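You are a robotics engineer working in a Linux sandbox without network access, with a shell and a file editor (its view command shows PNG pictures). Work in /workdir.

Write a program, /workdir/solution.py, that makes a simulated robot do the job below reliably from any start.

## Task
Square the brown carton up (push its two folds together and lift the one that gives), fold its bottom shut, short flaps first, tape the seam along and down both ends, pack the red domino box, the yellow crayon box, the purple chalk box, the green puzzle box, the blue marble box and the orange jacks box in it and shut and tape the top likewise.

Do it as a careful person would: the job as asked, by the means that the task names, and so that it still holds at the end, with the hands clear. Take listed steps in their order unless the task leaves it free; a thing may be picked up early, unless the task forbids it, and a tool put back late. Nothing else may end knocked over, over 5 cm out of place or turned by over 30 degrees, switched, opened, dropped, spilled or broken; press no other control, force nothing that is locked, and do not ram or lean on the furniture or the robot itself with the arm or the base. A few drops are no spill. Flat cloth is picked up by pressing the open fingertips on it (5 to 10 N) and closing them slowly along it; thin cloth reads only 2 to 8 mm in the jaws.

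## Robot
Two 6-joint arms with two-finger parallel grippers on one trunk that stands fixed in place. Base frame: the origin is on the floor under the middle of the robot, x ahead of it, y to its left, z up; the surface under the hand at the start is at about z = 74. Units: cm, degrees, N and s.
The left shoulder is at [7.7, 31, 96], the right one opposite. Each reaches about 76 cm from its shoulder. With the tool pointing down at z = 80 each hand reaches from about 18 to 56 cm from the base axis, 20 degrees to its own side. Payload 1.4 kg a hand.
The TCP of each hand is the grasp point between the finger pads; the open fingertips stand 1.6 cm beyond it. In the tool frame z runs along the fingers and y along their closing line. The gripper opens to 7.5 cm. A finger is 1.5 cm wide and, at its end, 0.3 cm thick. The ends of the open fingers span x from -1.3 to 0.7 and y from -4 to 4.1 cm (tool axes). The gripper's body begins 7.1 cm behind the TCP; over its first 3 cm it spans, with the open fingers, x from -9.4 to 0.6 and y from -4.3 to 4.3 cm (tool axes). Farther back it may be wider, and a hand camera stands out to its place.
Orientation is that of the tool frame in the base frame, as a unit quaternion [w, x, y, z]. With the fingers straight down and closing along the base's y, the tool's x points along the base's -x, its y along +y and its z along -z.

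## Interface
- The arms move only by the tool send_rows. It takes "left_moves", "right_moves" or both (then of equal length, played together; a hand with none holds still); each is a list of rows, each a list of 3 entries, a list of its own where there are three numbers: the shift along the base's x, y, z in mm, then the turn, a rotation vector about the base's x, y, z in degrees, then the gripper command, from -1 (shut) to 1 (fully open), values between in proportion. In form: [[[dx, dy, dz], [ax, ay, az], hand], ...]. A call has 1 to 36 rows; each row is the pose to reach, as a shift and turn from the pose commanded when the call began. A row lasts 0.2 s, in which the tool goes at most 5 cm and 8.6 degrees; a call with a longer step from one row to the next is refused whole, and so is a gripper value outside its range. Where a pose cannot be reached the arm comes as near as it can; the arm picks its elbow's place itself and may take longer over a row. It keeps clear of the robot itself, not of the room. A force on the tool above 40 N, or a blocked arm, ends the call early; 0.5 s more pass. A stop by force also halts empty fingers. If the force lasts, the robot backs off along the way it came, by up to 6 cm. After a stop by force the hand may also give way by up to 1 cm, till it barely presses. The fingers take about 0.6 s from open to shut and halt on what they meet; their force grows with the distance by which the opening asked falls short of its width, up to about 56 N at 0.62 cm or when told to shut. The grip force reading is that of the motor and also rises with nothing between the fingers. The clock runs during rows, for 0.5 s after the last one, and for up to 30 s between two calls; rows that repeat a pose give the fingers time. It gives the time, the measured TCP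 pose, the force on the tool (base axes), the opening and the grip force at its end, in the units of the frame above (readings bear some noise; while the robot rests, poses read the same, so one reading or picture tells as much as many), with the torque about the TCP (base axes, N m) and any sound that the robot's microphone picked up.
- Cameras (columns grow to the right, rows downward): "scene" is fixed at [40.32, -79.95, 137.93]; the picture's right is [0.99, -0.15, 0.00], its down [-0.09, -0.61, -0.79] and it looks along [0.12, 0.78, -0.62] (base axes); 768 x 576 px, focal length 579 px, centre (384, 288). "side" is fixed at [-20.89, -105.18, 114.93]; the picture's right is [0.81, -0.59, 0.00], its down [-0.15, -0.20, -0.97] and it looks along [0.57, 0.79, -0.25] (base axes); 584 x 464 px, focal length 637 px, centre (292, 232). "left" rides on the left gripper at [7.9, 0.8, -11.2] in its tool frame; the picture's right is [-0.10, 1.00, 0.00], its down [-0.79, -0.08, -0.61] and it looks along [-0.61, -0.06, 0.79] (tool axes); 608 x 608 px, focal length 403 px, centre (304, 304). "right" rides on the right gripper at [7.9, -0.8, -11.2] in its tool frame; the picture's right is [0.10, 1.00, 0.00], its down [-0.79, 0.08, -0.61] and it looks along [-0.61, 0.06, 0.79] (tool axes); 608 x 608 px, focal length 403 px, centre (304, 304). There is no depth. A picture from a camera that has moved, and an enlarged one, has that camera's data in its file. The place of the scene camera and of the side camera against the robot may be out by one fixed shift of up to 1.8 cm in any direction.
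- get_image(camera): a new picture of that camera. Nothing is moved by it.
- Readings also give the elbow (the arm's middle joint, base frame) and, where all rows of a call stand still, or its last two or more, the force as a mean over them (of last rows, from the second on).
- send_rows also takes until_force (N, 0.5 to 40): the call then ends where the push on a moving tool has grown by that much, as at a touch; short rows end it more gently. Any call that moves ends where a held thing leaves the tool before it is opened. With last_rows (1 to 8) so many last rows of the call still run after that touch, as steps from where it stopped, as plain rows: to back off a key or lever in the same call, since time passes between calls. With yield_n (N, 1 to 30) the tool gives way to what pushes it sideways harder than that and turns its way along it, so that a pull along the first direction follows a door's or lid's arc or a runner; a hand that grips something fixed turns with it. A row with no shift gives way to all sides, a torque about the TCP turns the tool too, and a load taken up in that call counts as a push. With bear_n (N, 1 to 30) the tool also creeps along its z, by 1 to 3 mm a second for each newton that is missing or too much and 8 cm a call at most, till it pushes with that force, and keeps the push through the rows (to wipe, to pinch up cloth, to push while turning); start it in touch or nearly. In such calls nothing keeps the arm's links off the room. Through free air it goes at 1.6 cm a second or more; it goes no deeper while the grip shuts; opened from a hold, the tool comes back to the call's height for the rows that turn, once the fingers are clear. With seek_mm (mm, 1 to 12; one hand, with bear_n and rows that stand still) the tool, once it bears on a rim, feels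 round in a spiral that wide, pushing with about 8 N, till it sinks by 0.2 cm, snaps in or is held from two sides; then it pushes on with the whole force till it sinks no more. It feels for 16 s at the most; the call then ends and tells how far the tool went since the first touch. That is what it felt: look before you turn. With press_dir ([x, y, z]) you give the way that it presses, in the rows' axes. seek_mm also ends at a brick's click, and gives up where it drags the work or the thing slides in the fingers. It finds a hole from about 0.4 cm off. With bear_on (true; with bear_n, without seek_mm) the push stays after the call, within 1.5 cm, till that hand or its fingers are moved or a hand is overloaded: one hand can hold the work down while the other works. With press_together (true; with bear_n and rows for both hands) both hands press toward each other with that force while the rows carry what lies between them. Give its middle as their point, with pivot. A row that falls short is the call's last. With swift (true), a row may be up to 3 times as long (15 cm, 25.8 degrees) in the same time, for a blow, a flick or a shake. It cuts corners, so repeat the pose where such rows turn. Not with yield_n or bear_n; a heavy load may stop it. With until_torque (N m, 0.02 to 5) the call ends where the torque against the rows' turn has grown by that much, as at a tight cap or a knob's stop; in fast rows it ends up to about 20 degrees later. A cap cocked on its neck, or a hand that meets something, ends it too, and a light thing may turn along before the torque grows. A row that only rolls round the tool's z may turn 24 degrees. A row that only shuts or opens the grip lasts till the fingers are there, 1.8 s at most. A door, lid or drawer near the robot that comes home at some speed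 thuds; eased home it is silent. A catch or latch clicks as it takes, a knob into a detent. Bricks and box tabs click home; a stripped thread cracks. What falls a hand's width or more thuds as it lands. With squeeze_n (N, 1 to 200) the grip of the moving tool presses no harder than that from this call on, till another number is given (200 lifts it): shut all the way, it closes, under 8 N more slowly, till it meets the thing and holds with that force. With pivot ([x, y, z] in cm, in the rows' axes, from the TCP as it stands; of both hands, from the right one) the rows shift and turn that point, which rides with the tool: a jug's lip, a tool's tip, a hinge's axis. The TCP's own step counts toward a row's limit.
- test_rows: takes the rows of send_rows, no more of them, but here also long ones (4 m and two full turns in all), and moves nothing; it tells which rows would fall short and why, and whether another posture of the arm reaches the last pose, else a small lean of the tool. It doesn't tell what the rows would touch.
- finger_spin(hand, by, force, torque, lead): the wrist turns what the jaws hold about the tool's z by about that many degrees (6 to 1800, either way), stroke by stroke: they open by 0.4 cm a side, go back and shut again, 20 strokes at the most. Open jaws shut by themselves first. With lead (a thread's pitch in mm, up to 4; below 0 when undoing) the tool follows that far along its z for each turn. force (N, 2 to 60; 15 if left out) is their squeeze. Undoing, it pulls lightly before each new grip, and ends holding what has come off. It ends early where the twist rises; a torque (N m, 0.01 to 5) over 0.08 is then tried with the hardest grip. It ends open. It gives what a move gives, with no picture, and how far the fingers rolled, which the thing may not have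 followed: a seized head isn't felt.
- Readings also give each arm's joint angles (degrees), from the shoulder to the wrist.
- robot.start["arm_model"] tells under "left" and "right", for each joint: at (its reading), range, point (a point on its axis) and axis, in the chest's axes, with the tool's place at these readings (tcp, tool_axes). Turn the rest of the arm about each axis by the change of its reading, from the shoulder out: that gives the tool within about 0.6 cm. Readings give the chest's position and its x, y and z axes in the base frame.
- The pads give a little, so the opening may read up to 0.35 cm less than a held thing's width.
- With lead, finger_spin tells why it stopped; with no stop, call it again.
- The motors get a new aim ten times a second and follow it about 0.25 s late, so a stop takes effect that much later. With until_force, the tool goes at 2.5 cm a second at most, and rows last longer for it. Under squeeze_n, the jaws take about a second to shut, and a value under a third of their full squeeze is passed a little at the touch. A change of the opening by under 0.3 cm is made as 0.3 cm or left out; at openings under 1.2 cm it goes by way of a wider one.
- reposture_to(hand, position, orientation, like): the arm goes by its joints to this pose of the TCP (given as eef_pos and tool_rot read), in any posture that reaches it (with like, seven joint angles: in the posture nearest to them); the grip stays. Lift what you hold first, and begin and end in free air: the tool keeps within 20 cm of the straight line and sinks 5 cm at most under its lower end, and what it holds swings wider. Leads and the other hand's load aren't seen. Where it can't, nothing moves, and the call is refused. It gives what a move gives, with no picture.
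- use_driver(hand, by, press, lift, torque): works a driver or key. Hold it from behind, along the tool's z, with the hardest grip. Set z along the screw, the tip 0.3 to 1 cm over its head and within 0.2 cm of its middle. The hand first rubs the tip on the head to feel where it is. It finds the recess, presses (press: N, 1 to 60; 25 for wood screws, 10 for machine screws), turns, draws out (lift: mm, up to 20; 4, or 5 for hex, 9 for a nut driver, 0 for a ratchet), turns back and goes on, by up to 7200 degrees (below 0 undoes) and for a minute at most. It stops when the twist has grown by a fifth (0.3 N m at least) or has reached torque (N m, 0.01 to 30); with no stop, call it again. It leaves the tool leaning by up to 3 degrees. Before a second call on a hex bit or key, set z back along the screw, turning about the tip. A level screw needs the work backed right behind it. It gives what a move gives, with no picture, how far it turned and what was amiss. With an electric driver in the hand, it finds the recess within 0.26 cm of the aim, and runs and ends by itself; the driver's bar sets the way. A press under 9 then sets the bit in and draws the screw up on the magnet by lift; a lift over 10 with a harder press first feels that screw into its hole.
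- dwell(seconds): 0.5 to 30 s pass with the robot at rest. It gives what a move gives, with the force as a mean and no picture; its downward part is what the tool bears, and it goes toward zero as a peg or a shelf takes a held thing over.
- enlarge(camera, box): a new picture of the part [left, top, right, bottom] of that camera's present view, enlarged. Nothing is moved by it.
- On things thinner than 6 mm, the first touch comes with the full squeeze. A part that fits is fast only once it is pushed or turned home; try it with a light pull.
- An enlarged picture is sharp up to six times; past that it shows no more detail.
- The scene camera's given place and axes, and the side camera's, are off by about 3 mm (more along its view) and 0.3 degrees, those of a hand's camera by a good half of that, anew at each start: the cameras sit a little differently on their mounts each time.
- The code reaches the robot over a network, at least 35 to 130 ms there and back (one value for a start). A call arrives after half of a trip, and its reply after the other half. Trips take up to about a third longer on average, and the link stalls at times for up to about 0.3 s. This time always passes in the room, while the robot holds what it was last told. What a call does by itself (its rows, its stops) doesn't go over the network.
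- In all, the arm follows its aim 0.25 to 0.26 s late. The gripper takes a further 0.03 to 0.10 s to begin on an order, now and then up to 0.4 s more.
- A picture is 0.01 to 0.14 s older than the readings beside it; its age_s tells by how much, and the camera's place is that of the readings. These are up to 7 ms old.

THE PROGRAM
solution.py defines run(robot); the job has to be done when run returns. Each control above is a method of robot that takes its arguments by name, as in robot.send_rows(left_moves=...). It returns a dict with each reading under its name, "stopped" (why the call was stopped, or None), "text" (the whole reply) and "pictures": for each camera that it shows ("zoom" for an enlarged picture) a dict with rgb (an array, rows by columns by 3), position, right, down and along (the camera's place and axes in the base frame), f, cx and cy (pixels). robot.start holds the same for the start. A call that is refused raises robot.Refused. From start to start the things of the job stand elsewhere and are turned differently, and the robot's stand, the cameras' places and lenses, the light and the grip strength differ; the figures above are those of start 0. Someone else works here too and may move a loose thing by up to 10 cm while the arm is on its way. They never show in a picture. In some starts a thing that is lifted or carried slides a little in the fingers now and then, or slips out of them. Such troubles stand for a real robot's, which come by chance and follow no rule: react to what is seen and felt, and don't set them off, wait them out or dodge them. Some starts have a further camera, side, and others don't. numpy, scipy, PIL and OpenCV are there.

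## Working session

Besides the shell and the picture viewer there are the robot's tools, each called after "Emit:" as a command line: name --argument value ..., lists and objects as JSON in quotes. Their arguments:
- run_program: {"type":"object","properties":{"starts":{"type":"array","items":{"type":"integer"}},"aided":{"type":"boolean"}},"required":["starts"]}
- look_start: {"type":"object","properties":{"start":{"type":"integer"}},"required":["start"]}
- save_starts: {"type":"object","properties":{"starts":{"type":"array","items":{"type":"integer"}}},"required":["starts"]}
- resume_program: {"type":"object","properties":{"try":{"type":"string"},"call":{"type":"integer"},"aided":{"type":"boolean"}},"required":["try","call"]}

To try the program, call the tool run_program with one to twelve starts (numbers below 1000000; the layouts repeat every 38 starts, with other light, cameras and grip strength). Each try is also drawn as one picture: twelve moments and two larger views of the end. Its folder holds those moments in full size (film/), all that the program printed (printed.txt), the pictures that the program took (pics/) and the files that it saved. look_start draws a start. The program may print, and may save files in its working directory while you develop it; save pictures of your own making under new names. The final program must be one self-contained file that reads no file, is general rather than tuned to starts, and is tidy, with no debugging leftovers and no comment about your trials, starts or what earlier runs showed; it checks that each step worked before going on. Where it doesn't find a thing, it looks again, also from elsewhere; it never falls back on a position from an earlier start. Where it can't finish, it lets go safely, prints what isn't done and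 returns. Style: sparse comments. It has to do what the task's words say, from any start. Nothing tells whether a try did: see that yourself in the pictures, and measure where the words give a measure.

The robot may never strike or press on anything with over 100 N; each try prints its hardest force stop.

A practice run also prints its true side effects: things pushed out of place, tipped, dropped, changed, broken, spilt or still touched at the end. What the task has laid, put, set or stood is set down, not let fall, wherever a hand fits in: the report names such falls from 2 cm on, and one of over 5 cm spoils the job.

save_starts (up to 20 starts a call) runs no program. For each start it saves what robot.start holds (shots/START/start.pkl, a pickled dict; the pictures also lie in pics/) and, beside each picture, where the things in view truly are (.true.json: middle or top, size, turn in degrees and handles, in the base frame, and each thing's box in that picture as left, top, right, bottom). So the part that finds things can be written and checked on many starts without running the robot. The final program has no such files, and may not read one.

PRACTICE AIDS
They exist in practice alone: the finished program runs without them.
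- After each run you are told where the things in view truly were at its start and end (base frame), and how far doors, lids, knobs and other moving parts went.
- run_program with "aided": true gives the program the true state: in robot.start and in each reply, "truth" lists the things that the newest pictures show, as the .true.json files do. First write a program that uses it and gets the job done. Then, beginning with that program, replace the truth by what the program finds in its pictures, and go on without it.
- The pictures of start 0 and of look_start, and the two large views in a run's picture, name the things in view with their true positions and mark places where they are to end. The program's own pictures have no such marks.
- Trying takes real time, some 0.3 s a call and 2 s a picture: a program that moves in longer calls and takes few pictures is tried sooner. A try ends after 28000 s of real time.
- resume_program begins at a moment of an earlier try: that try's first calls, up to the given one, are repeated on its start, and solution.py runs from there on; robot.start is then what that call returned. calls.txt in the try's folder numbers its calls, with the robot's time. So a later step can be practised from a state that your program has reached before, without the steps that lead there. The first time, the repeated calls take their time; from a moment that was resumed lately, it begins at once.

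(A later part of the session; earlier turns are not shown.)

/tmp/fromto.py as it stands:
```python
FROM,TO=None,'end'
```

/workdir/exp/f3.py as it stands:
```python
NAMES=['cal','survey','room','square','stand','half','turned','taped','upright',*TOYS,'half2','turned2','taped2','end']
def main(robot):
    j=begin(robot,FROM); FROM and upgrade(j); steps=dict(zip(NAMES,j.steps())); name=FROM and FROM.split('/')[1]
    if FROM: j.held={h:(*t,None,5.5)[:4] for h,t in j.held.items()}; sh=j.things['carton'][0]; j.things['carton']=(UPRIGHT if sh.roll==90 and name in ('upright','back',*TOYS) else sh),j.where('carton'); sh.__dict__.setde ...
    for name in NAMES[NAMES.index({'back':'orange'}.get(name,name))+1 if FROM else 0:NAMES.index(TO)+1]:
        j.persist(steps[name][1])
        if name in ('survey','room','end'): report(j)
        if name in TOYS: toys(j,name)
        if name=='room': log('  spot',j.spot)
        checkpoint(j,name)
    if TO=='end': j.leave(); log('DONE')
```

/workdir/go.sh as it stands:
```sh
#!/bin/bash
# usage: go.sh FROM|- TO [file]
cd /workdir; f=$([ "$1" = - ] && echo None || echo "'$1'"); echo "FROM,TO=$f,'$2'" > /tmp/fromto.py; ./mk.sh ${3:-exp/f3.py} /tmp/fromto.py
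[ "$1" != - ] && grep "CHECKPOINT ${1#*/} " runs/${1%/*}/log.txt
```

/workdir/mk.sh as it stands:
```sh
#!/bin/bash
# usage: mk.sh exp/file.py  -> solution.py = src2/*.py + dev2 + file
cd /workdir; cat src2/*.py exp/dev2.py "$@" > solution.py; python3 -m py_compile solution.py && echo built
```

```bash
cat /tmp/bash_jobs.1000/2881344d4c98/stdout | tr -s '\n' | cut -c1-200; tail -3 /tmp/bash_jobs.1000/2881344d4c98/stderr
```

```text
built
#!/bin/bash
cd /workdir; python3 dev/dry.py "$@" 2>&1 | cut -c1-210 | awk '/^[0-9]+:/{printf "\n%s %s ",$1,($0 ~ /\{.+\}/)?substr($0,index($0,"{")):""; next}{gsub(/  !! /,""); printf "| %s ",substr($0,1,130)}' | 
0: {'tumble:2010': 13} | ROOM push_short_flaps:2131 left -1.0 | ROOM push_short_flaps:2131 right -1.0 | ROOM fold_near_flap:2234 left -0.4 | ROOM fold_near_flap:2241 left -0.3 | ROOM fold_near_flap:22
1: {'tumble:2010': 13} | ROOM push_short_flaps:2131 left -1.0 | ROOM push_short_flaps:2131 right -1.0 | ROOM fold_near_flap:2234 left -0.4 | ROOM fold_near_flap:2241 left -0.3 | ROOM fold_near_flap:22
2: {'tumble:2010': 13} | ROOM push_short_flaps:2131 left -1.0 | ROOM push_short_flaps:2131 right -1.0 | ROOM fold_near_flap:2234 left -0.4 | ROOM fold_near_flap:2241 left -0.3 | ROOM fold_near_flap:22
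3: {'tumble:2010': 13} | ROOM push_short_flaps:2131 left -1.0 | ROOM push_short_flaps:2131 right -1.0 | ROOM fold_near_flap:2234 left -0.4 | ROOM fold_near_flap:2241 left -0.3 | ROOM fold_near_flap:22
4: {'tumble:2010': 13} | ROOM push_short_flaps:2131 left -1.0 | ROOM push_short_flaps:2131 right -1.0 | ROOM fold_near_flap:2234 left -0.4 | ROOM fold_near_flap:2241 left -0.3 | ROOM fold_near_flap:22
5: {'tumble:2010': 13} | ROOM push_short_flaps:2131 left -1.0 | ROOM push_short_flaps:2131 right -1.0 | ROOM fold_near_flap:2234 left -0.4 | ROOM fold_near_flap:2241 left -0.3 | ROOM fold_near_flap:22
6: {'tumble:2010': 13} | ROOM push_short_flaps:2131 left -1.0 | ROOM push_short_flaps:2131 right -1.0 | ROOM fold_near_flap:2234 left -0.4 | ROOM fold_near_flap:2241 left -0.3 | ROOM fold_near_flap:22
7: {'tumble:2010': 13} | ROOM push_short_flaps:2131 left -1.0 | ROOM push_short_flaps:2131 right -1.0 | ROOM fold_near_flap:2234 left -0.4 | ROOM fold_near_flap:2241 left -0.3 | ROOM fold_near_flap:22
8: {'tumble:2010': 13} | ROOM push_short_flaps:2131 left -1.0 | ROOM push_short_flaps:2131 right -1.0 | ROOM fold_near_flap:2234 left -0.4 | ROOM fold_near_flap:2241 left -0.3 | ROOM fold_near_flap:22
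9: {'tumble:2010': 13} | ROOM push_short_flaps:2131 left -1.0 | ROOM push_short_flaps:2131 right -1.0 | ROOM fold_near_flap:2234 left -0.4 | ROOM fold_near_flap:2241 left -0.3 | ROOM fold_near_flap:22
10: {'tumble:2010': 13} | ROOM push_short_flaps:2131 left -1.0 | ROOM push_short_flaps:2131 right -1.0 | ROOM fold_near_flap:2234 left -0.4 | ROOM fold_near_flap:2241 left -0.3 | ROOM fold_near_flap:2
11: {'tumble:2010': 13} | ROOM push_short_flaps:2131 left -1.0 | ROOM push_short_flaps:2131 right -1.0 | ROOM fold_near_flap:2234 left -0.4 | ROOM fold_near_flap:2241 left -0.3 | ROOM fold_near_flap:2
12: {'tumble:2010': 13} | ROOM push_short_flaps:2131 left -1.0 | ROOM push_short_flaps:2131 right -1.0 | ROOM fold_near_flap:2234 left -0.4 | ROOM fold_near_flap:2241 left -0.3 | ROOM fold_near_flap:2
13: {'tumble:2010': 13} | ROOM push_short_flaps:2131 left -1.0 | ROOM push_short_flaps:2131 right -1.0 | ROOM fold_near_flap:2234 left -0.4 | ROOM fold_near_flap:2241 left -0.3 | ROOM fold_near_flap:2
14: {'tumble:2010': 13} | ROOM push_short_flaps:2131 left -1.0 | ROOM push_short_flaps:2131 right -1.0 | ROOM fold_near_flap:2234 left -0.4 | ROOM fold_near_flap:2241 left -0.3 | ROOM fold_near_flap:2
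15: {'tumble:2010': 13} | ROOM push_short_flaps:2131 left -1.0 | ROOM push_short_flaps:2131 right -1.0 | ROOM fold_near_flap:2234 left -0.4 | ROOM fold_near_flap:2241 left -0.3 | ROOM fold_near_flap:2
16: {'tumble:2010': 13} | ROOM push_short_flaps:2131 left -1.0 | ROOM push_short_flaps:2131 right -1.0 | ROOM fold_near_flap:2234 left -0.4 | ROOM fold_near_flap:2241 left -0.3 | ROOM fold_near_flap:2
17: {'tumble:2010': 13} | ROOM push_short_flaps:2131 left -1.0 | ROOM push_short_flaps:2131 right -1.0 | ROOM fold_near_flap:2234 left -0.4 | ROOM fold_near_flap:2241 left -0.3 | ROOM fold_near_flap:2
18: {'tumble:2010': 13} | ROOM push_short_flaps:2131 left -1.0 | ROOM push_short_flaps:2131 right -1.0 | ROOM fold_near_flap:2234 left -0.4 | ROOM fold_near_flap:2241 left -0.3 | ROOM fold_near_flap:2
19: {'tumble:2010': 13} | ROOM push_short_flaps:2131 left -1.0 | ROOM push_short_flaps:2131 right -1.0 | ROOM fold_near_flap:2234 left -0.4 | ROOM fold_near_flap:2241 left -0.3 | ROOM fold_near_flap:2
20: {'tumble:2010': 13} | ROOM push_short_flaps:2131 left -1.0 | ROOM push_short_flaps:2131 right -1.0 | ROOM fold_near_flap:2234 left -0.4 | ROOM fold_near_flap:2241 left -0.3 | ROOM fold_near_flap:2
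21: {'tumble:2010': 13} | ROOM push_short_flaps:2131 left -1.0 | ROOM push_short_flaps:2131 right -1.0 | ROOM fold_near_flap:2234 left -0.4 | ROOM fold_near_flap:2241 left -0.3 | ROOM fold_near_flap:2
22: {'tumble:2010': 13} | ROOM push_short_flaps:2131 left -1.0 | ROOM push_short_flaps:2131 right -1.0 | ROOM fold_near_flap:2234 left -0.4 | ROOM fold_near_flap:2241 left -0.3 | ROOM fold_near_flap:2
23: {'tumble:2010': 13} | ROOM push_short_flaps:2131 left -1.0 | ROOM push_short_flaps:2131 right -1.0 | ROOM fold_near_flap:2234 left -0.4 | ROOM fold_near_flap:2241 left -0.3 | ROOM fold_near_flap:2
24: {'tumble:2010': 13} | ROOM push_short_flaps:2131 left -1.0 | ROOM push_short_flaps:2131 right -1.0 | ROOM fold_near_flap:2234 left -0.4 | ROOM fold_near_flap:2241 left -0.3 | ROOM fold_near_flap:2
25: {'tumble:2010': 13} | ROOM push_short_flaps:2131 left -1.0 | ROOM push_short_flaps:2131 right -1.0 | ROOM fold_near_flap:2234 left -0.4 | ROOM fold_near_flap:2241 left -0.3 | ROOM fold_near_flap:2
26: {'tumble:2010': 13} | ROOM push_short_flaps:2131 left -1.0 | ROOM push_short_flaps:2131 right -1.0 | ROOM fold_near_flap:2234 left -0.4 | ROOM fold_near_flap:2241 left -0.3 | ROOM fold_near_flap:2
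27: {'tumble:2010': 13} | ROOM push_short_flaps:2131 left -1.0 | ROOM push_short_flaps:2131 right -1.0 | ROOM fold_near_flap:2234 left -0.4 | ROOM fold_near_flap:2241 left -0.3 | ROOM fold_near_flap:2
28: {'tumble:2010': 13} | ROOM push_short_flaps:2131 left -1.0 | ROOM push_short_flaps:2131 right -1.0 | ROOM fold_near_flap:2234 left -0.4 | ROOM fold_near_flap:2241 left -0.3 | ROOM fold_near_flap:2
29: {'tumble:2010': 13} | ROOM push_short_flaps:2131 left -1.0 | ROOM push_short_flaps:2131 right -1.0 | ROOM fold_near_flap:2234 left -0.4 | ROOM fold_near_flap:2241 left -0.3 | ROOM fold_near_flap:2
30: {'tumble:2010': 13} | ROOM push_short_flaps:2131 left -1.0 | ROOM push_short_flaps:2131 right -1.0 | ROOM fold_near_flap:2234 left -0.4 | ROOM fold_near_flap:2241 left -0.3 | ROOM fold_near_flap:2
32: {'tumble:2010': 13} | ROOM put:1350 left -0.5 | ROOM push_short_flaps:2131 left -1.0 | ROOM push_short_flaps:2131 right -1.0 | ROOM fold_near_flap:2234 left -0.4 | ROOM fold_near_flap:2241 left -0
33: {'tumble:2010': 13} | ROOM push_short_flaps:2131 left -1.0 | ROOM push_short_flaps:2131 right -1.0 | ROOM fold_near_flap:2234 left -0.4 | ROOM fold_near_flap:2241 left -0.3 | ROOM fold_near_flap:2
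34: {'tumble:2010': 13} | ROOM push_short_flaps:2131 left -1.0 | ROOM push_short_flaps:2131 right -1.0 | ROOM fold_near_flap:2234 left -0.4 | ROOM fold_near_flap:2241 left -0.3 | ROOM fold_near_flap:2
35: {'tumble:2010': 13} | ROOM push_short_flaps:2131 left -1.0 | ROOM push_short_flaps:2131 right -1.0 | ROOM fold_near_flap:2234 left -0.4 | ROOM fold_near_flap:2241 left -0.3 | ROOM fold_near_flap:2
36: {'tumble:2010': 13} | ROOM push_short_flaps:2131 left -1.0 | ROOM push_short_flaps:2131 right -1.0 | ROOM fold_near_flap:2234 left -0.4 | ROOM fold_near_flap:2241 left -0.3 | ROOM fold_near_flap:2
37: {'tumble:2010': 13} | ROOM push_short_flaps:2131 left -1.0 | ROOM push_short_flaps:2131 right -1.0 | ROOM fold_near_flap:2234 left -0.4 | ROOM fold_near_flap:2241 left -0.3 | ROOM fold_near_flap:2
real	11m41.163s
user	11m11.812s
sys	0m4.597s
```

```bash
cd /workdir; sed -i 's#2>&1 | cut -c1-210#2>\&1 | grep -Ev "ROOM .* -(0\\.[0-9]|1\\.[0-4])$" | cut -c1-210#' dry.sh; cat dry.sh; ./go.sh - end
```

```text
#!/bin/bash
cd /workdir; python3 dev/dry.py "$@" 2>&1 | grep -Ev "ROOM .* -(0\.[0-9]|1\.[0-4])$" | cut -c1-210 | awk '/^[0-9]+:/{printf "\n%s %s ",$1,($0 ~ /\{.+\}/)?substr($0,index($0,"{")):""; next}{gsub(/  !! /,""); printf "| %s ",substr($0,1,130)}' | cut -c1-330; echo
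built
```

Emit:
run_program --starts '[10,13,16,18,19,20,21,22]' --aided true

```text
start 10: the program ran to its end; ended at 2330 s after 1539 calls; force stops 0; side effects: none; picture: runs/102_start10/film.png
truly, at the start (base frame, cm): brown carton middle [44.2, -12.1, 74.2], turned -74.0 degrees; red domino box middle [39.0, 6.7, 75.7], turned 146.0 degrees; brown carton inside top [40.4, -13.2, 81.8], turned -74.0 degrees; yellow crayon box middle [51.2, 10.5, 75.1], turned -100.0 degrees; purple chalk box middle [56.8, 25.6, 75.3], turned -149.0 degrees; green puzzle box middle [43.6, 28.1, 75.8], turned 171.0 degrees; blue marble box middle [35.6, 19.6, 75.8], turned 163.0 degrees; orange jacks box middle [64.5, 8.5, 75.5], turned -84.0 degrees; brown carton left bottom flap middle [35.5, -10.9, 74.8], turned to 0.0 degrees (shut 90.0, open 0.0); brown carton front bottom flap middle [36.1, -14.4, 74.2], turned to 0.0 degrees (shut 90.0, open 0.0); brown carton left wall middle [43.2, -8.7, 74.8], turned to 2.0 degrees (shut 90.0, open 0.0); brown carton back bottom flap middle [40.3, -28.8, 75.1], turned to 0.0 degrees (shut 90.0, open 0.0); brown carton left top flap middle [50.9, -6.5, 74.8], turned to 0.0 degrees (shut 90.0, open 0.0); brown carton front top flap middle [52.2, -9.7, 74.2], turned to 0.0 degrees (shut 90.0, open 0.0); brown carton back wall middle [48.3, -26.5, 75.1], turned to 178.0 degrees (shut 90.0, open 0.0); brown carton right bottom flap middle [41.6, -32.1, 74.4], turned to -0.0 degrees (shut 90.0, open 0.0)
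truly, at the end (base frame, cm): brown carton middle [50.8, -13.3, 78.7], turned -94.0 degrees; red domino box middle [39.7, -17.0, 76.4], turned 85.0 degrees; brown carton inside top [43.2, -12.8, 74.8], turned -94.0 degrees; yellow crayon box middle [46.5, -17.9, 75.8], turned 84.0 degrees; purple chalk box middle [45.7, -8.6, 76.0], turned -94.0 degrees; green puzzle box middle [40.2, -7.8, 76.5], turned -90.0 degrees; blue marble box middle [46.4, -13.8, 78.9], turned 90.0 degrees; orange jacks box middle [39.9, -12.9, 79.7], turned -93.0 degrees; red tape gun middle [43.7, -52.2, 76.9], turned 29.0 degrees; brown carton left top flap middle [43.6, -5.4, 82.9], turned to 90.0 degrees (shut 90.0, open 0.0); brown carton back top flap middle [39.3, -12.4, 83.3], turned to 90.1 degrees (shut 90.0, open 0.0); brown carton left wall middle [43.9, -1.6, 78.7], turned to 90.1 degrees (shut 90.0, open 0.0); brown carton back wall middle [35.5, -12.2, 78.7], turned to 89.9 degrees (shut 90.0, open 0.0); brown carton front top flap middle [47.0, -13.0, 83.3], turned to 90.3 degrees (shut 90.0, open 0.0); brown carton right top flap middle [42.7, -20.1, 82.9], turned to 90.0 degrees (shut 90.0, open 0.0); brown carton left bottom flap middle [43.6, -5.4, 74.5], turned to 89.7 degrees (shut 90.0, open 0.0)
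truly, parts that move: brown carton left bottom flap turns from 90 (shut) to 0 (open) degrees: 0 at the start, 0 to 123.2 on the way, 89.7 at the end; brown carton front bottom flap turns from 90 (shut) to 0 (open) degrees: 0 at the start, -1.2 to 90.3 on the way, 90 at the end; brown carton left wall turns from 90 (shut) to 0 (open) degrees: 2 at the start, 2 to 135 on the way, 90.1 at the end; brown carton back bottom flap turns from 90 (shut) to 0 (open) degrees: 0 at the start, -0.9 to 90.3 on the way, 90 at the end; brown carton left top flap turns from 90 (shut) to 0 (open) degrees: 0 at the start, 0 to 125.4 on the way, 90 at the end; brown carton front top flap turns from 90 (shut) to 0 (open) degrees: 0 at the start, -1.3 to 90.3 on the way, 90.3 at the end; brown carton back wall turns from 90 (shut) to 0 (open) degrees: 178 at the start, 55 to 178 on the way, 89.9 at the end; brown carton right bottom flap turns from 90 (shut) to 0 (open) degrees: -0 at the start, -0 to 126.4 on the way, 89.7 at the end

start 13: the program ran to its end; ended at 809 s after 496 calls; force stops 0; side effects: post carton back bottom is still touched; post carton front bottom is still touched; post gun is still touched; post gun does not stay where it was left; picture: runs/102_start13/film.png
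truly, at the start (base frame, cm): brown carton middle [43.5, -9.5, 74.2], turned -90.0 degrees; red domino box middle [33.8, 9.5, 75.7], turned -163.0 degrees; brown carton inside top [39.5, -9.5, 81.8], turned -90.0 degrees; yellow crayon box middle [47.8, 13.5, 75.1], turned -129.0 degrees; purple chalk box middle [62.7, 25.8, 75.3], turned -54.0 degrees; green puzzle box middle [60.8, 9.8, 75.8], turned -80.0 degrees; blue marble box middle [43.4, 25.0, 75.8], turned -143.0 degrees; orange jacks box middle [53.0, 33.1, 75.5], turned -38.0 degrees; brown carton front bottom flap middle [35.1, -9.5, 74.2], turned to 0.0 degrees (shut 90.0, open 0.0); brown carton left bottom flap middle [35.5, -6.0, 74.8], turned to 0.0 degrees (shut 90.0, open 0.0); brown carton back bottom flap middle [35.1, -24.5, 75.1], turned to 0.0 degrees (shut 90.0, open 0.0); brown carton left wall middle [43.5, -6.0, 74.8], turned to 2.0 degrees (shut 90.0, open 0.0); brown carton right bottom flap middle [35.5, -28.0, 74.4], turned to -0.0 degrees (shut 90.0, open 0.0); brown carton back wall middle [43.5, -24.5, 75.1], turned to 178.0 degrees (shut 90.0, open 0.0); pink gift tray middle [45.0, 67.8, 76.5], turned -90.0 degrees; brown carton right wall middle [43.5, -28.0, 74.4], turned to 2.0 degrees (shut 90.0, open 0.0)
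truly, at the end (base frame, cm): brown carton middle [37.3, -12.5, 86.1], turned -89.0 degrees; red domino box middle [33.8, 9.5, 75.7], turned -163.0 degrees; brown carton inside top [45.0, -12.3, 90.1], turned -89.0 degrees; yellow crayon box middle [47.8, 13.5, 75.1], turned -129.0 degrees; purple chalk box middle [62.7, 25.8, 75.3], turned -54.0 degrees; green puzzle box middle [60.8, 9.8, 75.8], turned -80.0 degrees; blue marble box middle [43.4, 25.0, 75.8], turned -143.0 degrees; orange jacks box middle [53.0, 33.1, 75.5], turned -38.0 degrees; brown carton left bottom flap middle [44.9, -4.9, 90.3], turned to 89.5 degrees (shut 90.0, open 0.0); brown carton left wall middle [44.8, -1.1, 86.1], turned to 90.1 degrees (shut 90.0, open 0.0); red tape gun middle [44.9, -34.7, 95.9], turned 105.0 degrees; brown carton front bottom flap middle [41.2, -12.4, 90.9], turned to 87.1 degrees (shut 90.0, open 0.0); brown carton back bottom flap middle [48.9, -12.2, 90.8], turned to 87.4 degrees (shut 90.0, open 0.0); brown carton back wall middle [52.7, -12.1, 86.1], turned to 89.9 degrees (shut 90.0, open 0.0); brown carton left top flap middle [44.7, -1.1, 78.1], turned to -0.0 degrees (shut 90.0, open 0.0); brown carton right bottom flap middle [45.2, -19.6, 90.3], turned to 89.5 degrees (shut 90.0, open 0.0)
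truly, parts that move: brown carton front bottom flap turns from 90 (shut) to 0 (open) degrees: 0 at the start, -1.2 to 90.3 on the way, 87.1 at the end; brown carton left bottom flap turns from 90 (shut) to 0 (open) degrees: 0 at the start, 0 to 125.1 on the way, 89.5 at the end; brown carton back bottom flap turns from 90 (shut) to 0 (open) degrees: 0 at the start, -0.9 to 90.3 on the way, 87.4 at the end; brown carton left wall turns from 90 (shut) to 0 (open) degrees: 2 at the start, 2 to 135 on the way, 90.1 at the end; brown carton right bottom flap turns from 90 (shut) to 0 (open) degrees: -0 at the start, -0 to 128.9 on the way, 89.5 at the end; brown carton back wall turns from 90 (shut) to 0 (open) degrees: 178 at the start, 45 to 178 on the way, 89.9 at the end; brown carton right wall turns from 90 (shut) to 0 (open) degrees: 2 at the start, 2 to 135 on the way, 89.9 at the end; brown carton left top flap turns from 90 (shut) to 0 (open) degrees: 0 at the start, 0 to 0 on the way, -0 at the end

start 16: the program ran to its end; ended at 606 s after 392 calls; force stops 0; side effects: post carton back bottom is still touched; picture: runs/102_start16/film.png
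truly, at the start (base frame, cm): red domino box middle [30.2, 3.6, 75.7], turned 127.0 degrees; brown carton inside top [23.5, -20.2, 81.8], turned -81.0 degrees; yellow crayon box middle [26.0, 18.4, 75.1], turned -28.0 degrees; purple chalk box middle [56.8, 9.6, 75.3], turned 17.0 degrees; green puzzle box middle [56.1, 28.6, 75.8], turned 104.0 degrees; blue marble box middle [42.8, 15.6, 75.8], turned -76.0 degrees; orange jacks box middle [35.1, 32.0, 75.5], turned 172.0 degrees; brown carton left top flap middle [34.7, -14.9, 74.8], turned to 0.0 degrees (shut 90.0, open 0.0); brown carton front top flap middle [35.7, -18.3, 74.2], turned to 0.0 degrees (shut 90.0, open 0.0); brown carton left wall middle [26.8, -16.1, 74.8], turned to 2.0 degrees (shut 90.0, open 0.0); pink gift tray middle [40.0, 62.8, 76.5], turned -90.0 degrees; brown carton back top flap middle [38.0, -33.1, 75.1], turned to 0.0 degrees (shut 90.0, open 0.0); brown carton left bottom flap middle [18.9, -17.4, 74.8], turned to 0.0 degrees (shut 90.0, open 0.0); brown carton back wall middle [29.8, -34.4, 75.1], turned to 178.0 degrees (shut 90.0, open 0.0); brown carton front bottom flap middle [19.1, -20.9, 74.2], turned to 0.0 degrees (shut 90.0, open 0.0); brown carton right top flap middle [38.2, -36.6, 74.4], turned to -0.0 degrees (shut 90.0, open 0.0)
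truly, at the end (base frame, cm): brown carton middle [34.4, -13.5, 86.1], turned -83.0 degrees; red domino box middle [24.0, 1.0, 75.7], turned -90.0 degrees; brown carton inside top [42.0, -12.6, 90.1], turned -83.0 degrees; yellow crayon box middle [26.0, 18.4, 75.1], turned -28.0 degrees; purple chalk box middle [56.8, 9.6, 75.3], turned 17.0 degrees; green puzzle box middle [56.1, 28.6, 75.8], turned 104.0 degrees; blue marble box middle [42.8, 15.6, 75.8], turned -76.0 degrees; orange jacks box middle [35.1, 32.0, 75.5], turned 172.0 degrees; brown carton left bottom flap middle [41.1, -5.2, 90.4], turned to 88.8 degrees (shut 90.0, open 0.0); brown carton left wall middle [40.7, -1.4, 86.1], turned to 90.4 degrees (shut 90.0, open 0.0); brown carton back bottom flap middle [46.0, -12.0, 91.8], turned to 74.1 degrees (shut 90.0, open 0.0); brown carton back wall middle [49.6, -11.5, 86.1], turned to 89.6 degrees (shut 90.0, open 0.0); brown carton right bottom flap middle [42.9, -19.8, 90.4], turned to 88.6 degrees (shut 90.0, open 0.0); brown carton front bottom flap middle [34.3, -13.5, 94.5], turned to -1.3 degrees (shut 90.0, open 0.0); brown carton left top flap middle [40.7, -1.4, 78.2], turned to -0.5 degrees (shut 90.0, open 0.0); brown carton right wall middle [43.4, -23.6, 86.1], turned to 90.4 degrees (shut 90.0, open 0.0)
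truly, parts that move: brown carton left top flap turns from 90 (shut) to 0 (open) degrees: 0 at the start, -0.5 to 0 on the way, -0.5 at the end; brown carton front top flap turns from 90 (shut) to 0 (open) degrees: 0 at the start, 0 to 1.8 on the way, 1.8 at the end; brown carton left wall turns from 90 (shut) to 0 (open) degrees: 2 at the start, 2 to 135 on the way, 90.4 at the end; brown carton back top flap turns from 90 (shut) to 0 (open) degrees: 0 at the start, -0.1 to 2.8 on the way, 0.1 at the end; brown carton left bottom flap turns from 90 (shut) to 0 (open) degrees: 0 at the start, 0 to 124 on the way, 88.8 at the end; brown carton back wall turns from 90 (shut) to 0 (open) degrees: 178 at the start, 45 to 178 on the way, 89.6 at the end; brown carton front bottom flap turns from 90 (shut) to 0 (open) degrees: 0 at the start, -1.3 to 0.4 on the way, -1.3 at the end; brown carton right top flap turns from 90 (shut) to 0 (open) degrees: -0 at the start, -0.1 to -0 on the way, -0.1 at the end

start 18: the program ran to its end; ended at 574 s after 378 calls; force stops 0; side effects: none; picture: runs/102_start18/film.png
truly, at the start (base frame, cm): brown carton middle [54.0, -15.9, 74.2], turned -116.0 degrees; red domino box middle [36.9, 8.9, 75.7], turned 11.0 degrees; brown carton inside top [50.5, -14.1, 81.8], turned -116.0 degrees; yellow crayon box middle [64.1, 3.6, 75.1], turned -106.0 degrees; purple chalk box middle [70.1, 20.6, 75.3], turned 112.0 degrees; green puzzle box middle [44.7, 19.1, 75.8], turned 168.0 degrees; blue marble box middle [48.8, 10.5, 75.8], turned 167.0 degrees; orange jacks box middle [54.8, 24.7, 75.5], turned 96.0 degrees; brown carton back bottom flap middle [39.8, -25.5, 75.1], turned to 0.0 degrees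 (shut 90.0, open 0.0); brown carton right bottom flap middle [38.6, -28.9, 74.4], turned to -0.0 degrees (shut 90.0, open 0.0); brown carton front bottom flap middle [46.5, -12.1, 74.2], turned to 0.0 degrees (shut 90.0, open 0.0); brown carton left bottom flap middle [48.4, -9.2, 74.8], turned to 0.0 degrees (shut 90.0, open 0.0); brown carton back wall middle [47.3, -29.3, 75.1], turned to 178.0 degrees (shut 90.0, open 0.0); brown carton right wall middle [45.7, -32.4, 74.4], turned to 2.0 degrees (shut 90.0, open 0.0); brown carton left wall middle [55.6, -12.7, 74.8], turned to 2.0 degrees (shut 90.0, open 0.0); brown carton back top flap middle [54.8, -33.0, 75.1], turned to 0.0 degrees (shut 90.0, open 0.0)
truly, at the end (base frame, cm): brown carton middle [35.3, -13.0, 86.1], turned -90.0 degrees; red domino box middle [36.9, 8.9, 75.7], turned 11.0 degrees; brown carton inside top [43.0, -13.0, 90.1], turned -90.0 degrees; yellow crayon box middle [64.1, 3.6, 75.1], turned -106.0 degrees; purple chalk box middle [70.1, 20.6, 75.3], turned 112.0 degrees; green puzzle box middle [44.7, 19.1, 75.8], turned 168.0 degrees; blue marble box middle [48.8, 10.5, 75.8], turned 167.0 degrees; orange jacks box middle [54.8, 24.7, 75.5], turned 96.0 degrees; brown carton left bottom flap middle [43.1, -5.6, 90.6], turned to 85.7 degrees (shut 90.0, open 0.0); brown carton back bottom flap middle [48.7, -12.9, 94.0], turned to 30.8 degrees (shut 90.0, open 0.0); brown carton left wall middle [43.1, -1.8, 86.1], turned to 90.6 degrees (shut 90.0, open 0.0); brown carton right bottom flap middle [42.9, -20.3, 90.8], turned to 83.6 degrees (shut 90.0, open 0.0); brown carton back wall middle [50.7, -12.9, 86.1], turned to 89.4 degrees (shut 90.0, open 0.0); brown carton front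 bottom flap middle [35.2, -13.0, 94.5], turned to -1.4 degrees (shut 90.0, open 0.0); brown carton left top flap middle [43.0, -1.8, 78.2], turned to -0.0 degrees (shut 90.0, open 0.0); brown carton right wall middle [42.9, -24.1, 86.1], turned to 90.6 degrees (shut 90.0, open 0.0)
truly, parts that move: brown carton back bottom flap turns from 90 (shut) to 0 (open) degrees: 0 at the start, -1.3 to 75.1 on the way, 30.8 at the end; brown carton right bottom flap turns from 90 (shut) to 0 (open) degrees: -0 at the start, -0 to 122.4 on the way, 83.6 at the end; brown carton front bottom flap turns from 90 (shut) to 0 (open) degrees: 0 at the start, -1.5 to 0 on the way, -1.4 at the end; brown carton left bottom flap turns from 90 (shut) to 0 (open) degrees: 0 at the start, 0 to 126.6 on the way, 85.7 at the end; brown carton back wall turns from 90 (shut) to 0 (open) degrees: 178 at the start, 58.4 to 178 on the way, 89.4 at the end; brown carton right wall turns from 90 (shut) to 0 (open) degrees: 2 at the start, 2 to 135 on the way, 90.6 at the end; brown carton left wall turns from 90 (shut) to 0 (open) degrees: 2 at the start, 2 to 135 on the way, 90.6 at the end; brown carton back top flap turns from 90 (shut) to 0 (open) degrees: 0 at the start, -0.3 to 5.3 on the way, -0.3 at the end

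start 19: the program ran to its end; ended at 2108 s after 1432 calls; force stops 0; side effects: none; picture: runs/102_start19/film.png
truly, at the start (base frame, cm): brown carton middle [38.5, -14.5, 74.2], turned -90.0 degrees; red domino box middle [23.8, 4.0, 75.7], turned -91.0 degrees; brown carton inside top [34.5, -14.5, 81.8], turned -90.0 degrees; yellow crayon box middle [47.3, 26.9, 75.1], turned -8.0 degrees; purple chalk box middle [51.4, 13.3, 75.3], turned 60.0 degrees; green puzzle box middle [36.5, 20.7, 75.8], turned -26.0 degrees; blue marble box middle [26.1, 26.2, 75.8], turned 46.0 degrees; orange jacks box middle [40.6, 7.5, 75.5], turned 161.0 degrees; brown carton back wall middle [38.5, -29.5, 75.1], turned to 178.0 degrees (shut 90.0, open 0.0); brown carton left wall middle [38.5, -11.0, 74.8], turned to 2.0 degrees (shut 90.0, open 0.0); brown carton front bottom flap middle [30.1, -14.5, 74.2], turned to 0.0 degrees (shut 90.0, open 0.0); brown carton back bottom flap middle [30.1, -29.5, 75.1], turned to 0.0 degrees (shut 90.0, open 0.0); brown carton front top flap middle [46.9, -14.5, 74.2], turned to 0.0 degrees (shut 90.0, open 0.0); brown carton back top flap middle [46.9, -29.5, 75.1], turned to 0.0 degrees (shut 90.0, open 0.0); brown carton left bottom flap middle [30.5, -11.0, 74.8], turned to 0.0 degrees (shut 90.0, open 0.0); brown carton left top flap middle [46.5, -11.0, 74.8], turned to 0.0 degrees (shut 90.0, open 0.0)
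truly, at the end (base frame, cm): brown carton middle [51.8, -12.9, 78.7], turned -92.0 degrees; red domino box middle [40.5, -17.2, 76.4], turned 90.0 degrees; brown carton inside top [44.2, -12.7, 74.8], turned -92.0 degrees; yellow crayon box middle [48.0, -17.5, 75.8], turned -96.0 degrees; purple chalk box middle [47.3, -8.4, 76.1], turned 84.0 degrees; green puzzle box middle [40.3, -8.2, 76.5], turned 91.0 degrees; blue marble box middle [47.5, -14.7, 78.8], turned 87.0 degrees; orange jacks box middle [41.1, -13.2, 79.7], turned 87.0 degrees; brown carton left top flap middle [44.5, -5.6, 82.9], turned to 90.0 degrees (shut 90.0, open 0.0); brown carton back top flap middle [40.3, -13.2, 83.3], turned to 90.1 degrees (shut 90.0, open 0.0); brown carton right top flap middle [43.8, -20.4, 82.9], turned to 90.0 degrees (shut 90.0, open 0.0); brown carton left wall middle [44.5, -1.8, 78.7], turned to 87.6 degrees (shut 90.0, open 0.0); brown carton back wall middle [36.5, -13.1, 78.7], turned to 92.4 degrees (shut 90.0, open 0.0); brown carton right wall middle [43.8, -24.2, 78.7], turned to 87.6 degrees (shut 90.0, open 0.0); brown carton front top flap middle [48.0, -12.8, 83.3], turned to 90.3 degrees (shut 90.0, open 0.0); brown carton left bottom flap middle [44.5, -5.6, 74.5], turned to 89.7 degrees (shut 90.0, open 0.0)
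truly, parts that move: brown carton back wall turns from 90 (shut) to 0 (open) degrees: 178 at the start, 53.6 to 178 on the way, 92.4 at the end; brown carton left wall turns from 90 (shut) to 0 (open) degrees: 2 at the start, 2 to 135 on the way, 87.6 at the end; brown carton front bottom flap turns from 90 (shut) to 0 (open) degrees: 0 at the start, -1.5 to 90.4 on the way, 90 at the end; brown carton back bottom flap turns from 90 (shut) to 0 (open) degrees: 0 at the start, -1.1 to 90.3 on the way, 90 at the end; brown carton front top flap turns from 90 (shut) to 0 (open) degrees: 0 at the start, -11.6 to 90.3 on the way, 90.3 at the end; brown carton back top flap turns from 90 (shut) to 0 (open) degrees: 0 at the start, -11.7 to 90.3 on the way, 90.1 at the end; brown carton left bottom flap turns from 90 (shut) to 0 (open) degrees: 0 at the start, 0 to 128.5 on the way, 89.7 at the end; brown carton left top flap turns from 90 (shut) to 0 (open) degrees: 0 at the start, 0 to 126 on the way, 90 at the end

start 20: the program ran to its end; ended at 2535 s after 1555 calls; force stops 0; side effects: none; picture: runs/102_start20/film.png
truly, at the start (base frame, cm): brown carton middle [42.0, -14.9, 74.2], turned -32.0 degrees; red domino box middle [63.9, 12.6, 75.7], turned 111.0 degrees; brown carton inside top [39.9, -18.3, 81.8], turned -32.0 degrees; yellow crayon box middle [34.0, 7.2, 75.1], turned -60.0 degrees; purple chalk box middle [52.7, 3.3, 75.3], turned 135.0 degrees; green puzzle box middle [51.4, 15.1, 75.8], turned 90.0 degrees; blue marble box middle [31.6, 20.2, 75.8], turned -82.0 degrees; orange jacks box middle [51.4, 26.1, 75.5], turned 147.0 degrees; brown carton left bottom flap middle [34.8, -19.9, 74.8], turned to 0.0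 degrees (shut 90.0, open 0.0); brown carton front bottom flap middle [37.6, -22.1, 74.2], turned to 0.0 degrees (shut 90.0, open 0.0); brown carton left wall middle [39.0, -13.1, 74.8], turned to 2.0 degrees (shut 90.0, open 0.0); brown carton left top flap middle [43.2, -6.3, 74.8], turned to 0.0 degrees (shut 90.0, open 0.0); brown carton back bottom flap middle [50.4, -29.9, 75.1], turned to 0.0 degrees (shut 90.0, open 0.0); brown carton front top flap middle [46.4, -7.8, 74.2], turned to 0.0 degrees (shut 90.0, open 0.0); brown carton back wall middle [54.8, -22.8, 75.1], turned to 178.0 degrees (shut 90.0, open 0.0); brown carton right bottom flap middle [53.6, -31.4, 74.4], turned to -0.0 degrees (shut 90.0, open 0.0)
truly, at the end (base frame, cm): brown carton middle [52.2, -13.9, 78.7], turned -94.0 degrees; red domino box middle [41.1, -17.7, 76.4], turned -96.0 degrees; brown carton inside top [44.5, -13.4, 74.8], turned -94.0 degrees; yellow crayon box middle [48.4, -18.5, 75.8], turned 87.0 degrees; purple chalk box middle [47.4, -9.4, 76.0], turned -93.0 degrees; green puzzle box middle [40.9, -8.4, 76.5], turned 87.0 degrees; blue marble box middle [47.8, -14.3, 78.9], turned -88.0 degrees; orange jacks box middle [41.3, -13.1, 79.7], turned -93.0 degrees; red tape gun middle [49.5, -45.4, 76.9], turned 11.0 degrees; brown carton right top flap middle [44.1, -20.6, 82.9], turned to 90.0 degrees (shut 90.0, open 0.0); brown carton right wall middle [43.8, -24.4, 78.7], turned to 91.3 degrees (shut 90.0, open 0.0); brown carton back top flap middle [40.7, -12.8, 83.3], turned to 90.0 degrees (shut 90.0, open 0.0); brown carton right bottom flap middle [44.1, -20.6, 74.5], turned to 89.7 degrees (shut 90.0, open 0.0); brown carton front top flap middle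 [48.4, -13.6, 83.3], turned to 90.3 degrees (shut 90.0, open 0.0); brown carton back wall middle [36.9, -12.5, 78.7], turned to 88.7 degrees (shut 90.0, open 0.0); brown carton back bottom flap middle [40.7, -12.8, 74.2], turned to 90.0 degrees (shut 90.0, open 0.0)
truly, parts that move: brown carton left bottom flap turns from 90 (shut) to 0 (open) degrees: 0 at the start, 0 to 126.7 on the way, 89.7 at the end; brown carton front bottom flap turns from 90 (shut) to 0 (open) degrees: 0 at the start, -1.4 to 90.3 on the way, 90 at the end; brown carton left wall turns from 90 (shut) to 0 (open) degrees: 2 at the start, 2 to 135 on the way, 91.3 at the end; brown carton left top flap turns from 90 (shut) to 0 (open) degrees: 0 at the start, 0 to 125.8 on the way, 90 at the end; brown carton back bottom flap turns from 90 (shut) to 0 (open) degrees: 0 at the start, -1.4 to 90.3 on the way, 90 at the end; brown carton front top flap turns from 90 (shut) to 0 (open) degrees: 0 at the start, -11.6 to 90.4 on the way, 90.3 at the end; brown carton back wall turns from 90 (shut) to 0 (open) degrees: 178 at the start, 45 to 178 on the way, 88.7 at the end; brown carton right bottom flap turns from 90 (shut) to 0 (open) degrees: -0 at the start, -0 to 122.1 on the way, 89.7 at the end

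start 21: the program ran to its end; ended at 2185 s after 1407 calls; force stops 0; side effects: none; picture: runs/102_start21/film.png
truly, at the start (base frame, cm): brown carton middle [48.5, -4.5, 74.2], turned -90.0 degrees; red domino box middle [34.6, 12.3, 75.7], turned 7.0 degrees; brown carton inside top [44.5, -4.5, 81.8], turned -90.0 degrees; yellow crayon box middle [50.0, 15.4, 75.1], turned 163.0 degrees; purple chalk box middle [66.4, 17.4, 75.3], turned 67.0 degrees; green puzzle box middle [61.0, 29.3, 75.8], turned -37.0 degrees; blue marble box middle [38.6, 22.1, 75.8], turned 28.0 degrees; orange jacks box middle [50.6, 37.6, 75.5], turned -176.0 degrees; brown carton left bottom flap middle [40.5, -1.0, 74.8], turned to 0.0 degrees (shut 90.0, open 0.0); brown carton front bottom flap middle [40.1, -4.5, 74.2], turned to 0.0 degrees (shut 90.0, open 0.0); brown carton back bottom flap middle [40.1, -19.5, 75.1], turned to 0.0 degrees (shut 90.0, open 0.0); brown carton left wall middle [48.5, -1.0, 74.8], turned to 2.0 degrees (shut 90.0, open 0.0); brown carton right bottom flap middle [40.5, -23.0, 74.4], turned to -0.0 degrees (shut 90.0, open 0.0); brown carton back wall middle [48.5, -19.5, 75.1], turned to 178.0 degrees (shut 90.0, open 0.0); brown carton right wall middle [48.5, -23.0, 74.4], turned to 2.0 degrees (shut 90.0, open 0.0); brown carton left top flap middle [56.5, -1.0, 74.8], turned to 0.0 degrees (shut 90.0, open 0.0)
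truly, at the end (base frame, cm): brown carton middle [51.3, -13.3, 78.7], turned -93.0 degrees; red domino box middle [40.3, -17.1, 76.4], turned -96.0 degrees; brown carton inside top [43.6, -12.9, 74.8], turned -93.0 degrees; yellow crayon box middle [46.9, -18.0, 75.8], turned 86.0 degrees; purple chalk box middle [46.3, -8.9, 76.0], turned 88.0 degrees; green puzzle box middle [39.7, -7.9, 76.5], turned -94.0 degrees; blue marble box middle [46.9, -13.8, 78.9], turned 92.0 degrees; orange jacks box middle [40.3, -13.3, 79.7], turned -90.0 degrees; brown carton left top flap middle [44.0, -5.3, 82.9], turned to 90.0 degrees (shut 90.0, open 0.0); brown carton left wall middle [44.2, -1.5, 78.7], turned to 91.2 degrees (shut 90.0, open 0.0); brown carton back top flap middle [39.8, -12.3, 83.3], turned to 90.1 degrees (shut 90.0, open 0.0); brown carton back wall middle [36.0, -12.1, 78.7], turned to 88.8 degrees (shut 90.0, open 0.0); brown carton left bottom flap middle [44.0, -5.3, 74.5], turned to 89.7 degrees (shut 90.0, open 0.0); brown carton front top flap middle [47.5, -13.1, 83.3], turned to 90.3 degrees (shut 90.0, open 0.0); brown carton back bottom flap middle [39.8, -12.3, 74.2], turned to 90.0 degrees (shut 90.0, open 0.0); brown carton right wall middle [43.0, -23.9, 78.7], turned to 91.2 degrees (shut 90.0, open 0.0)
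truly, parts that move: brown carton left bottom flap turns from 90 (shut) to 0 (open) degrees: 0 at the start, 0 to 122.4 on the way, 89.7 at the end; brown carton front bottom flap turns from 90 (shut) to 0 (open) degrees: 0 at the start, -1.5 to 90.3 on the way, 90 at the end; brown carton back bottom flap turns from 90 (shut) to 0 (open) degrees: 0 at the start, -0.9 to 90.3 on the way, 90 at the end; brown carton left wall turns from 90 (shut) to 0 (open) degrees: 2 at the start, 2 to 135 on the way, 91.2 at the end; brown carton right bottom flap turns from 90 (shut) to 0 (open) degrees: -0 at the start, -0 to 124.7 on the way, 89.7 at the end; brown carton back wall turns from 90 (shut) to 0 (open) degrees: 178 at the start, 58.2 to 178 on the way, 88.8 at the end; brown carton right wall turns from 90 (shut) to 0 (open) degrees: 2 at the start, 2 to 135 on the way, 91.2 at the end; brown carton left top flap turns from 90 (shut) to 0 (open) degrees: 0 at the start, 0 to 126 on the way, 90 at the end

start 22: the program ran to its end; ended at 2697 s after 1780 calls; force stops 1, the hardest at 40 N; side effects: none; picture: runs/102_start22/film.png
truly, at the start (base frame, cm): brown carton middle [44.2, -18.0, 74.2], turned -92.0 degrees; red domino box middle [42.9, 25.5, 75.7], turned 156.0 degrees; brown carton inside top [40.3, -17.9, 81.8], turned -92.0 degrees; yellow crayon box middle [49.2, 6.4, 75.1], turned -82.0 degrees; purple chalk box middle [65.9, 9.0, 75.3], turned 145.0 degrees; green puzzle box middle [38.2, 4.4, 75.8], turned 165.0 degrees; blue marble box middle [60.9, 23.8, 75.8], turned -178.0 degrees; orange jacks box middle [35.9, 14.1, 75.5], turned -81.0 degrees; brown carton front bottom flap middle [35.9, -17.8, 74.2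], turned to 0.0 degrees (shut 90.0, open 0.0); brown carton left bottom flap middle [36.4, -14.3, 74.8], turned to 0.0 degrees (shut 90.0, open 0.0); brown carton back bottom flap middle [35.4, -32.7, 75.1], turned to 0.0 degrees (shut 90.0, open 0.0); brown carton left wall middle [44.3, -14.5, 74.8], turned to 2.0 degrees (shut 90.0, open 0.0); brown carton back wall middle [43.8, -33.0, 75.1], turned to 178.0 degrees (shut 90.0, open 0.0); brown carton right bottom flap middle [35.7, -36.3, 74.4], turned to -0.0 degrees (shut 90.0, open 0.0); brown carton right wall middle [43.7, -36.5, 74.4], turned to 2.0 degrees (shut 90.0, open 0.0); brown carton left top flap middle [52.3, -14.7, 74.8], turned to 0.0 degrees (shut 90.0, open 0.0)
truly, at the end (base frame, cm): brown carton middle [50.6, -13.6, 78.7], turned -90.0 degrees; red domino box middle [39.1, -17.8, 76.4], turned 88.0 degrees; brown carton inside top [42.9, -13.5, 74.8], turned -90.0 degrees; yellow crayon box middle [45.9, -18.2, 75.8], turned 86.0 degrees; purple chalk box middle [45.8, -9.1, 76.1], turned 89.0 degrees; green puzzle box middle [38.6, -8.5, 76.5], turned -92.0 degrees; blue marble box middle [46.6, -14.6, 78.9], turned -86.0 degrees; orange jacks box middle [39.7, -13.8, 79.7], turned -89.0 degrees; brown carton left top flap middle [42.8, -5.9, 82.9], turned to 90.0 degrees (shut 90.0, open 0.0); brown carton left wall middle [42.9, -2.1, 78.7], turned to 91.8 degrees (shut 90.0, open 0.0); brown carton back top flap middle [39.0, -13.0, 83.3], turned to 90.1 degrees (shut 90.0, open 0.0); brown carton left bottom flap middle [42.8, -5.9, 74.5], turned to 89.7 degrees (shut 90.0, open 0.0); brown carton back wall middle [35.2, -13.0, 78.7], turned to 88.2 degrees (shut 90.0, open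 0.0); brown carton front top flap middle [46.7, -13.5, 83.3], turned to 90.3 degrees (shut 90.0, open 0.0); brown carton back bottom flap middle [39.0, -13.0, 74.2], turned to 90.0 degrees (shut 90.0, open 0.0); brown carton right top flap middle [43.0, -20.6, 82.9], turned to 90.0 degrees (shut 90.0, open 0.0)
truly, parts that move: brown carton front bottom flap turns from 90 (shut) to 0 (open) degrees: 0 at the start, -1.5 to 90.4 on the way, 90 at the end; brown carton left bottom flap turns from 90 (shut) to 0 (open) degrees: 0 at the start, 0 to 120 on the way, 89.7 at the end; brown carton back bottom flap turns from 90 (shut) to 0 (open) degrees: 0 at the start, -1.5 to 90.3 on the way, 90 at the end; brown carton left wall turns from 90 (shut) to 0 (open) degrees: 2 at the start, 2 to 135 on the way, 91.8 at the end; brown carton back wall turns from 90 (shut) to 0 (open) degrees: 178 at the start, 57.8 to 178 on the way, 88.2 at the end; brown carton right bottom flap turns from 90 (shut) to 0 (open) degrees: -0 at the start, -0 to 128.5 on the way, 89.7 at the end; brown carton right wall turns from 90 (shut) to 0 (open) degrees: 2 at the start, 2 to 135 on the way, 91.8 at the end; brown carton left top flap turns from 90 (shut) to 0 (open) degrees: 0 at the start, 0 to 125.3 on the way, 90 at the end
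```

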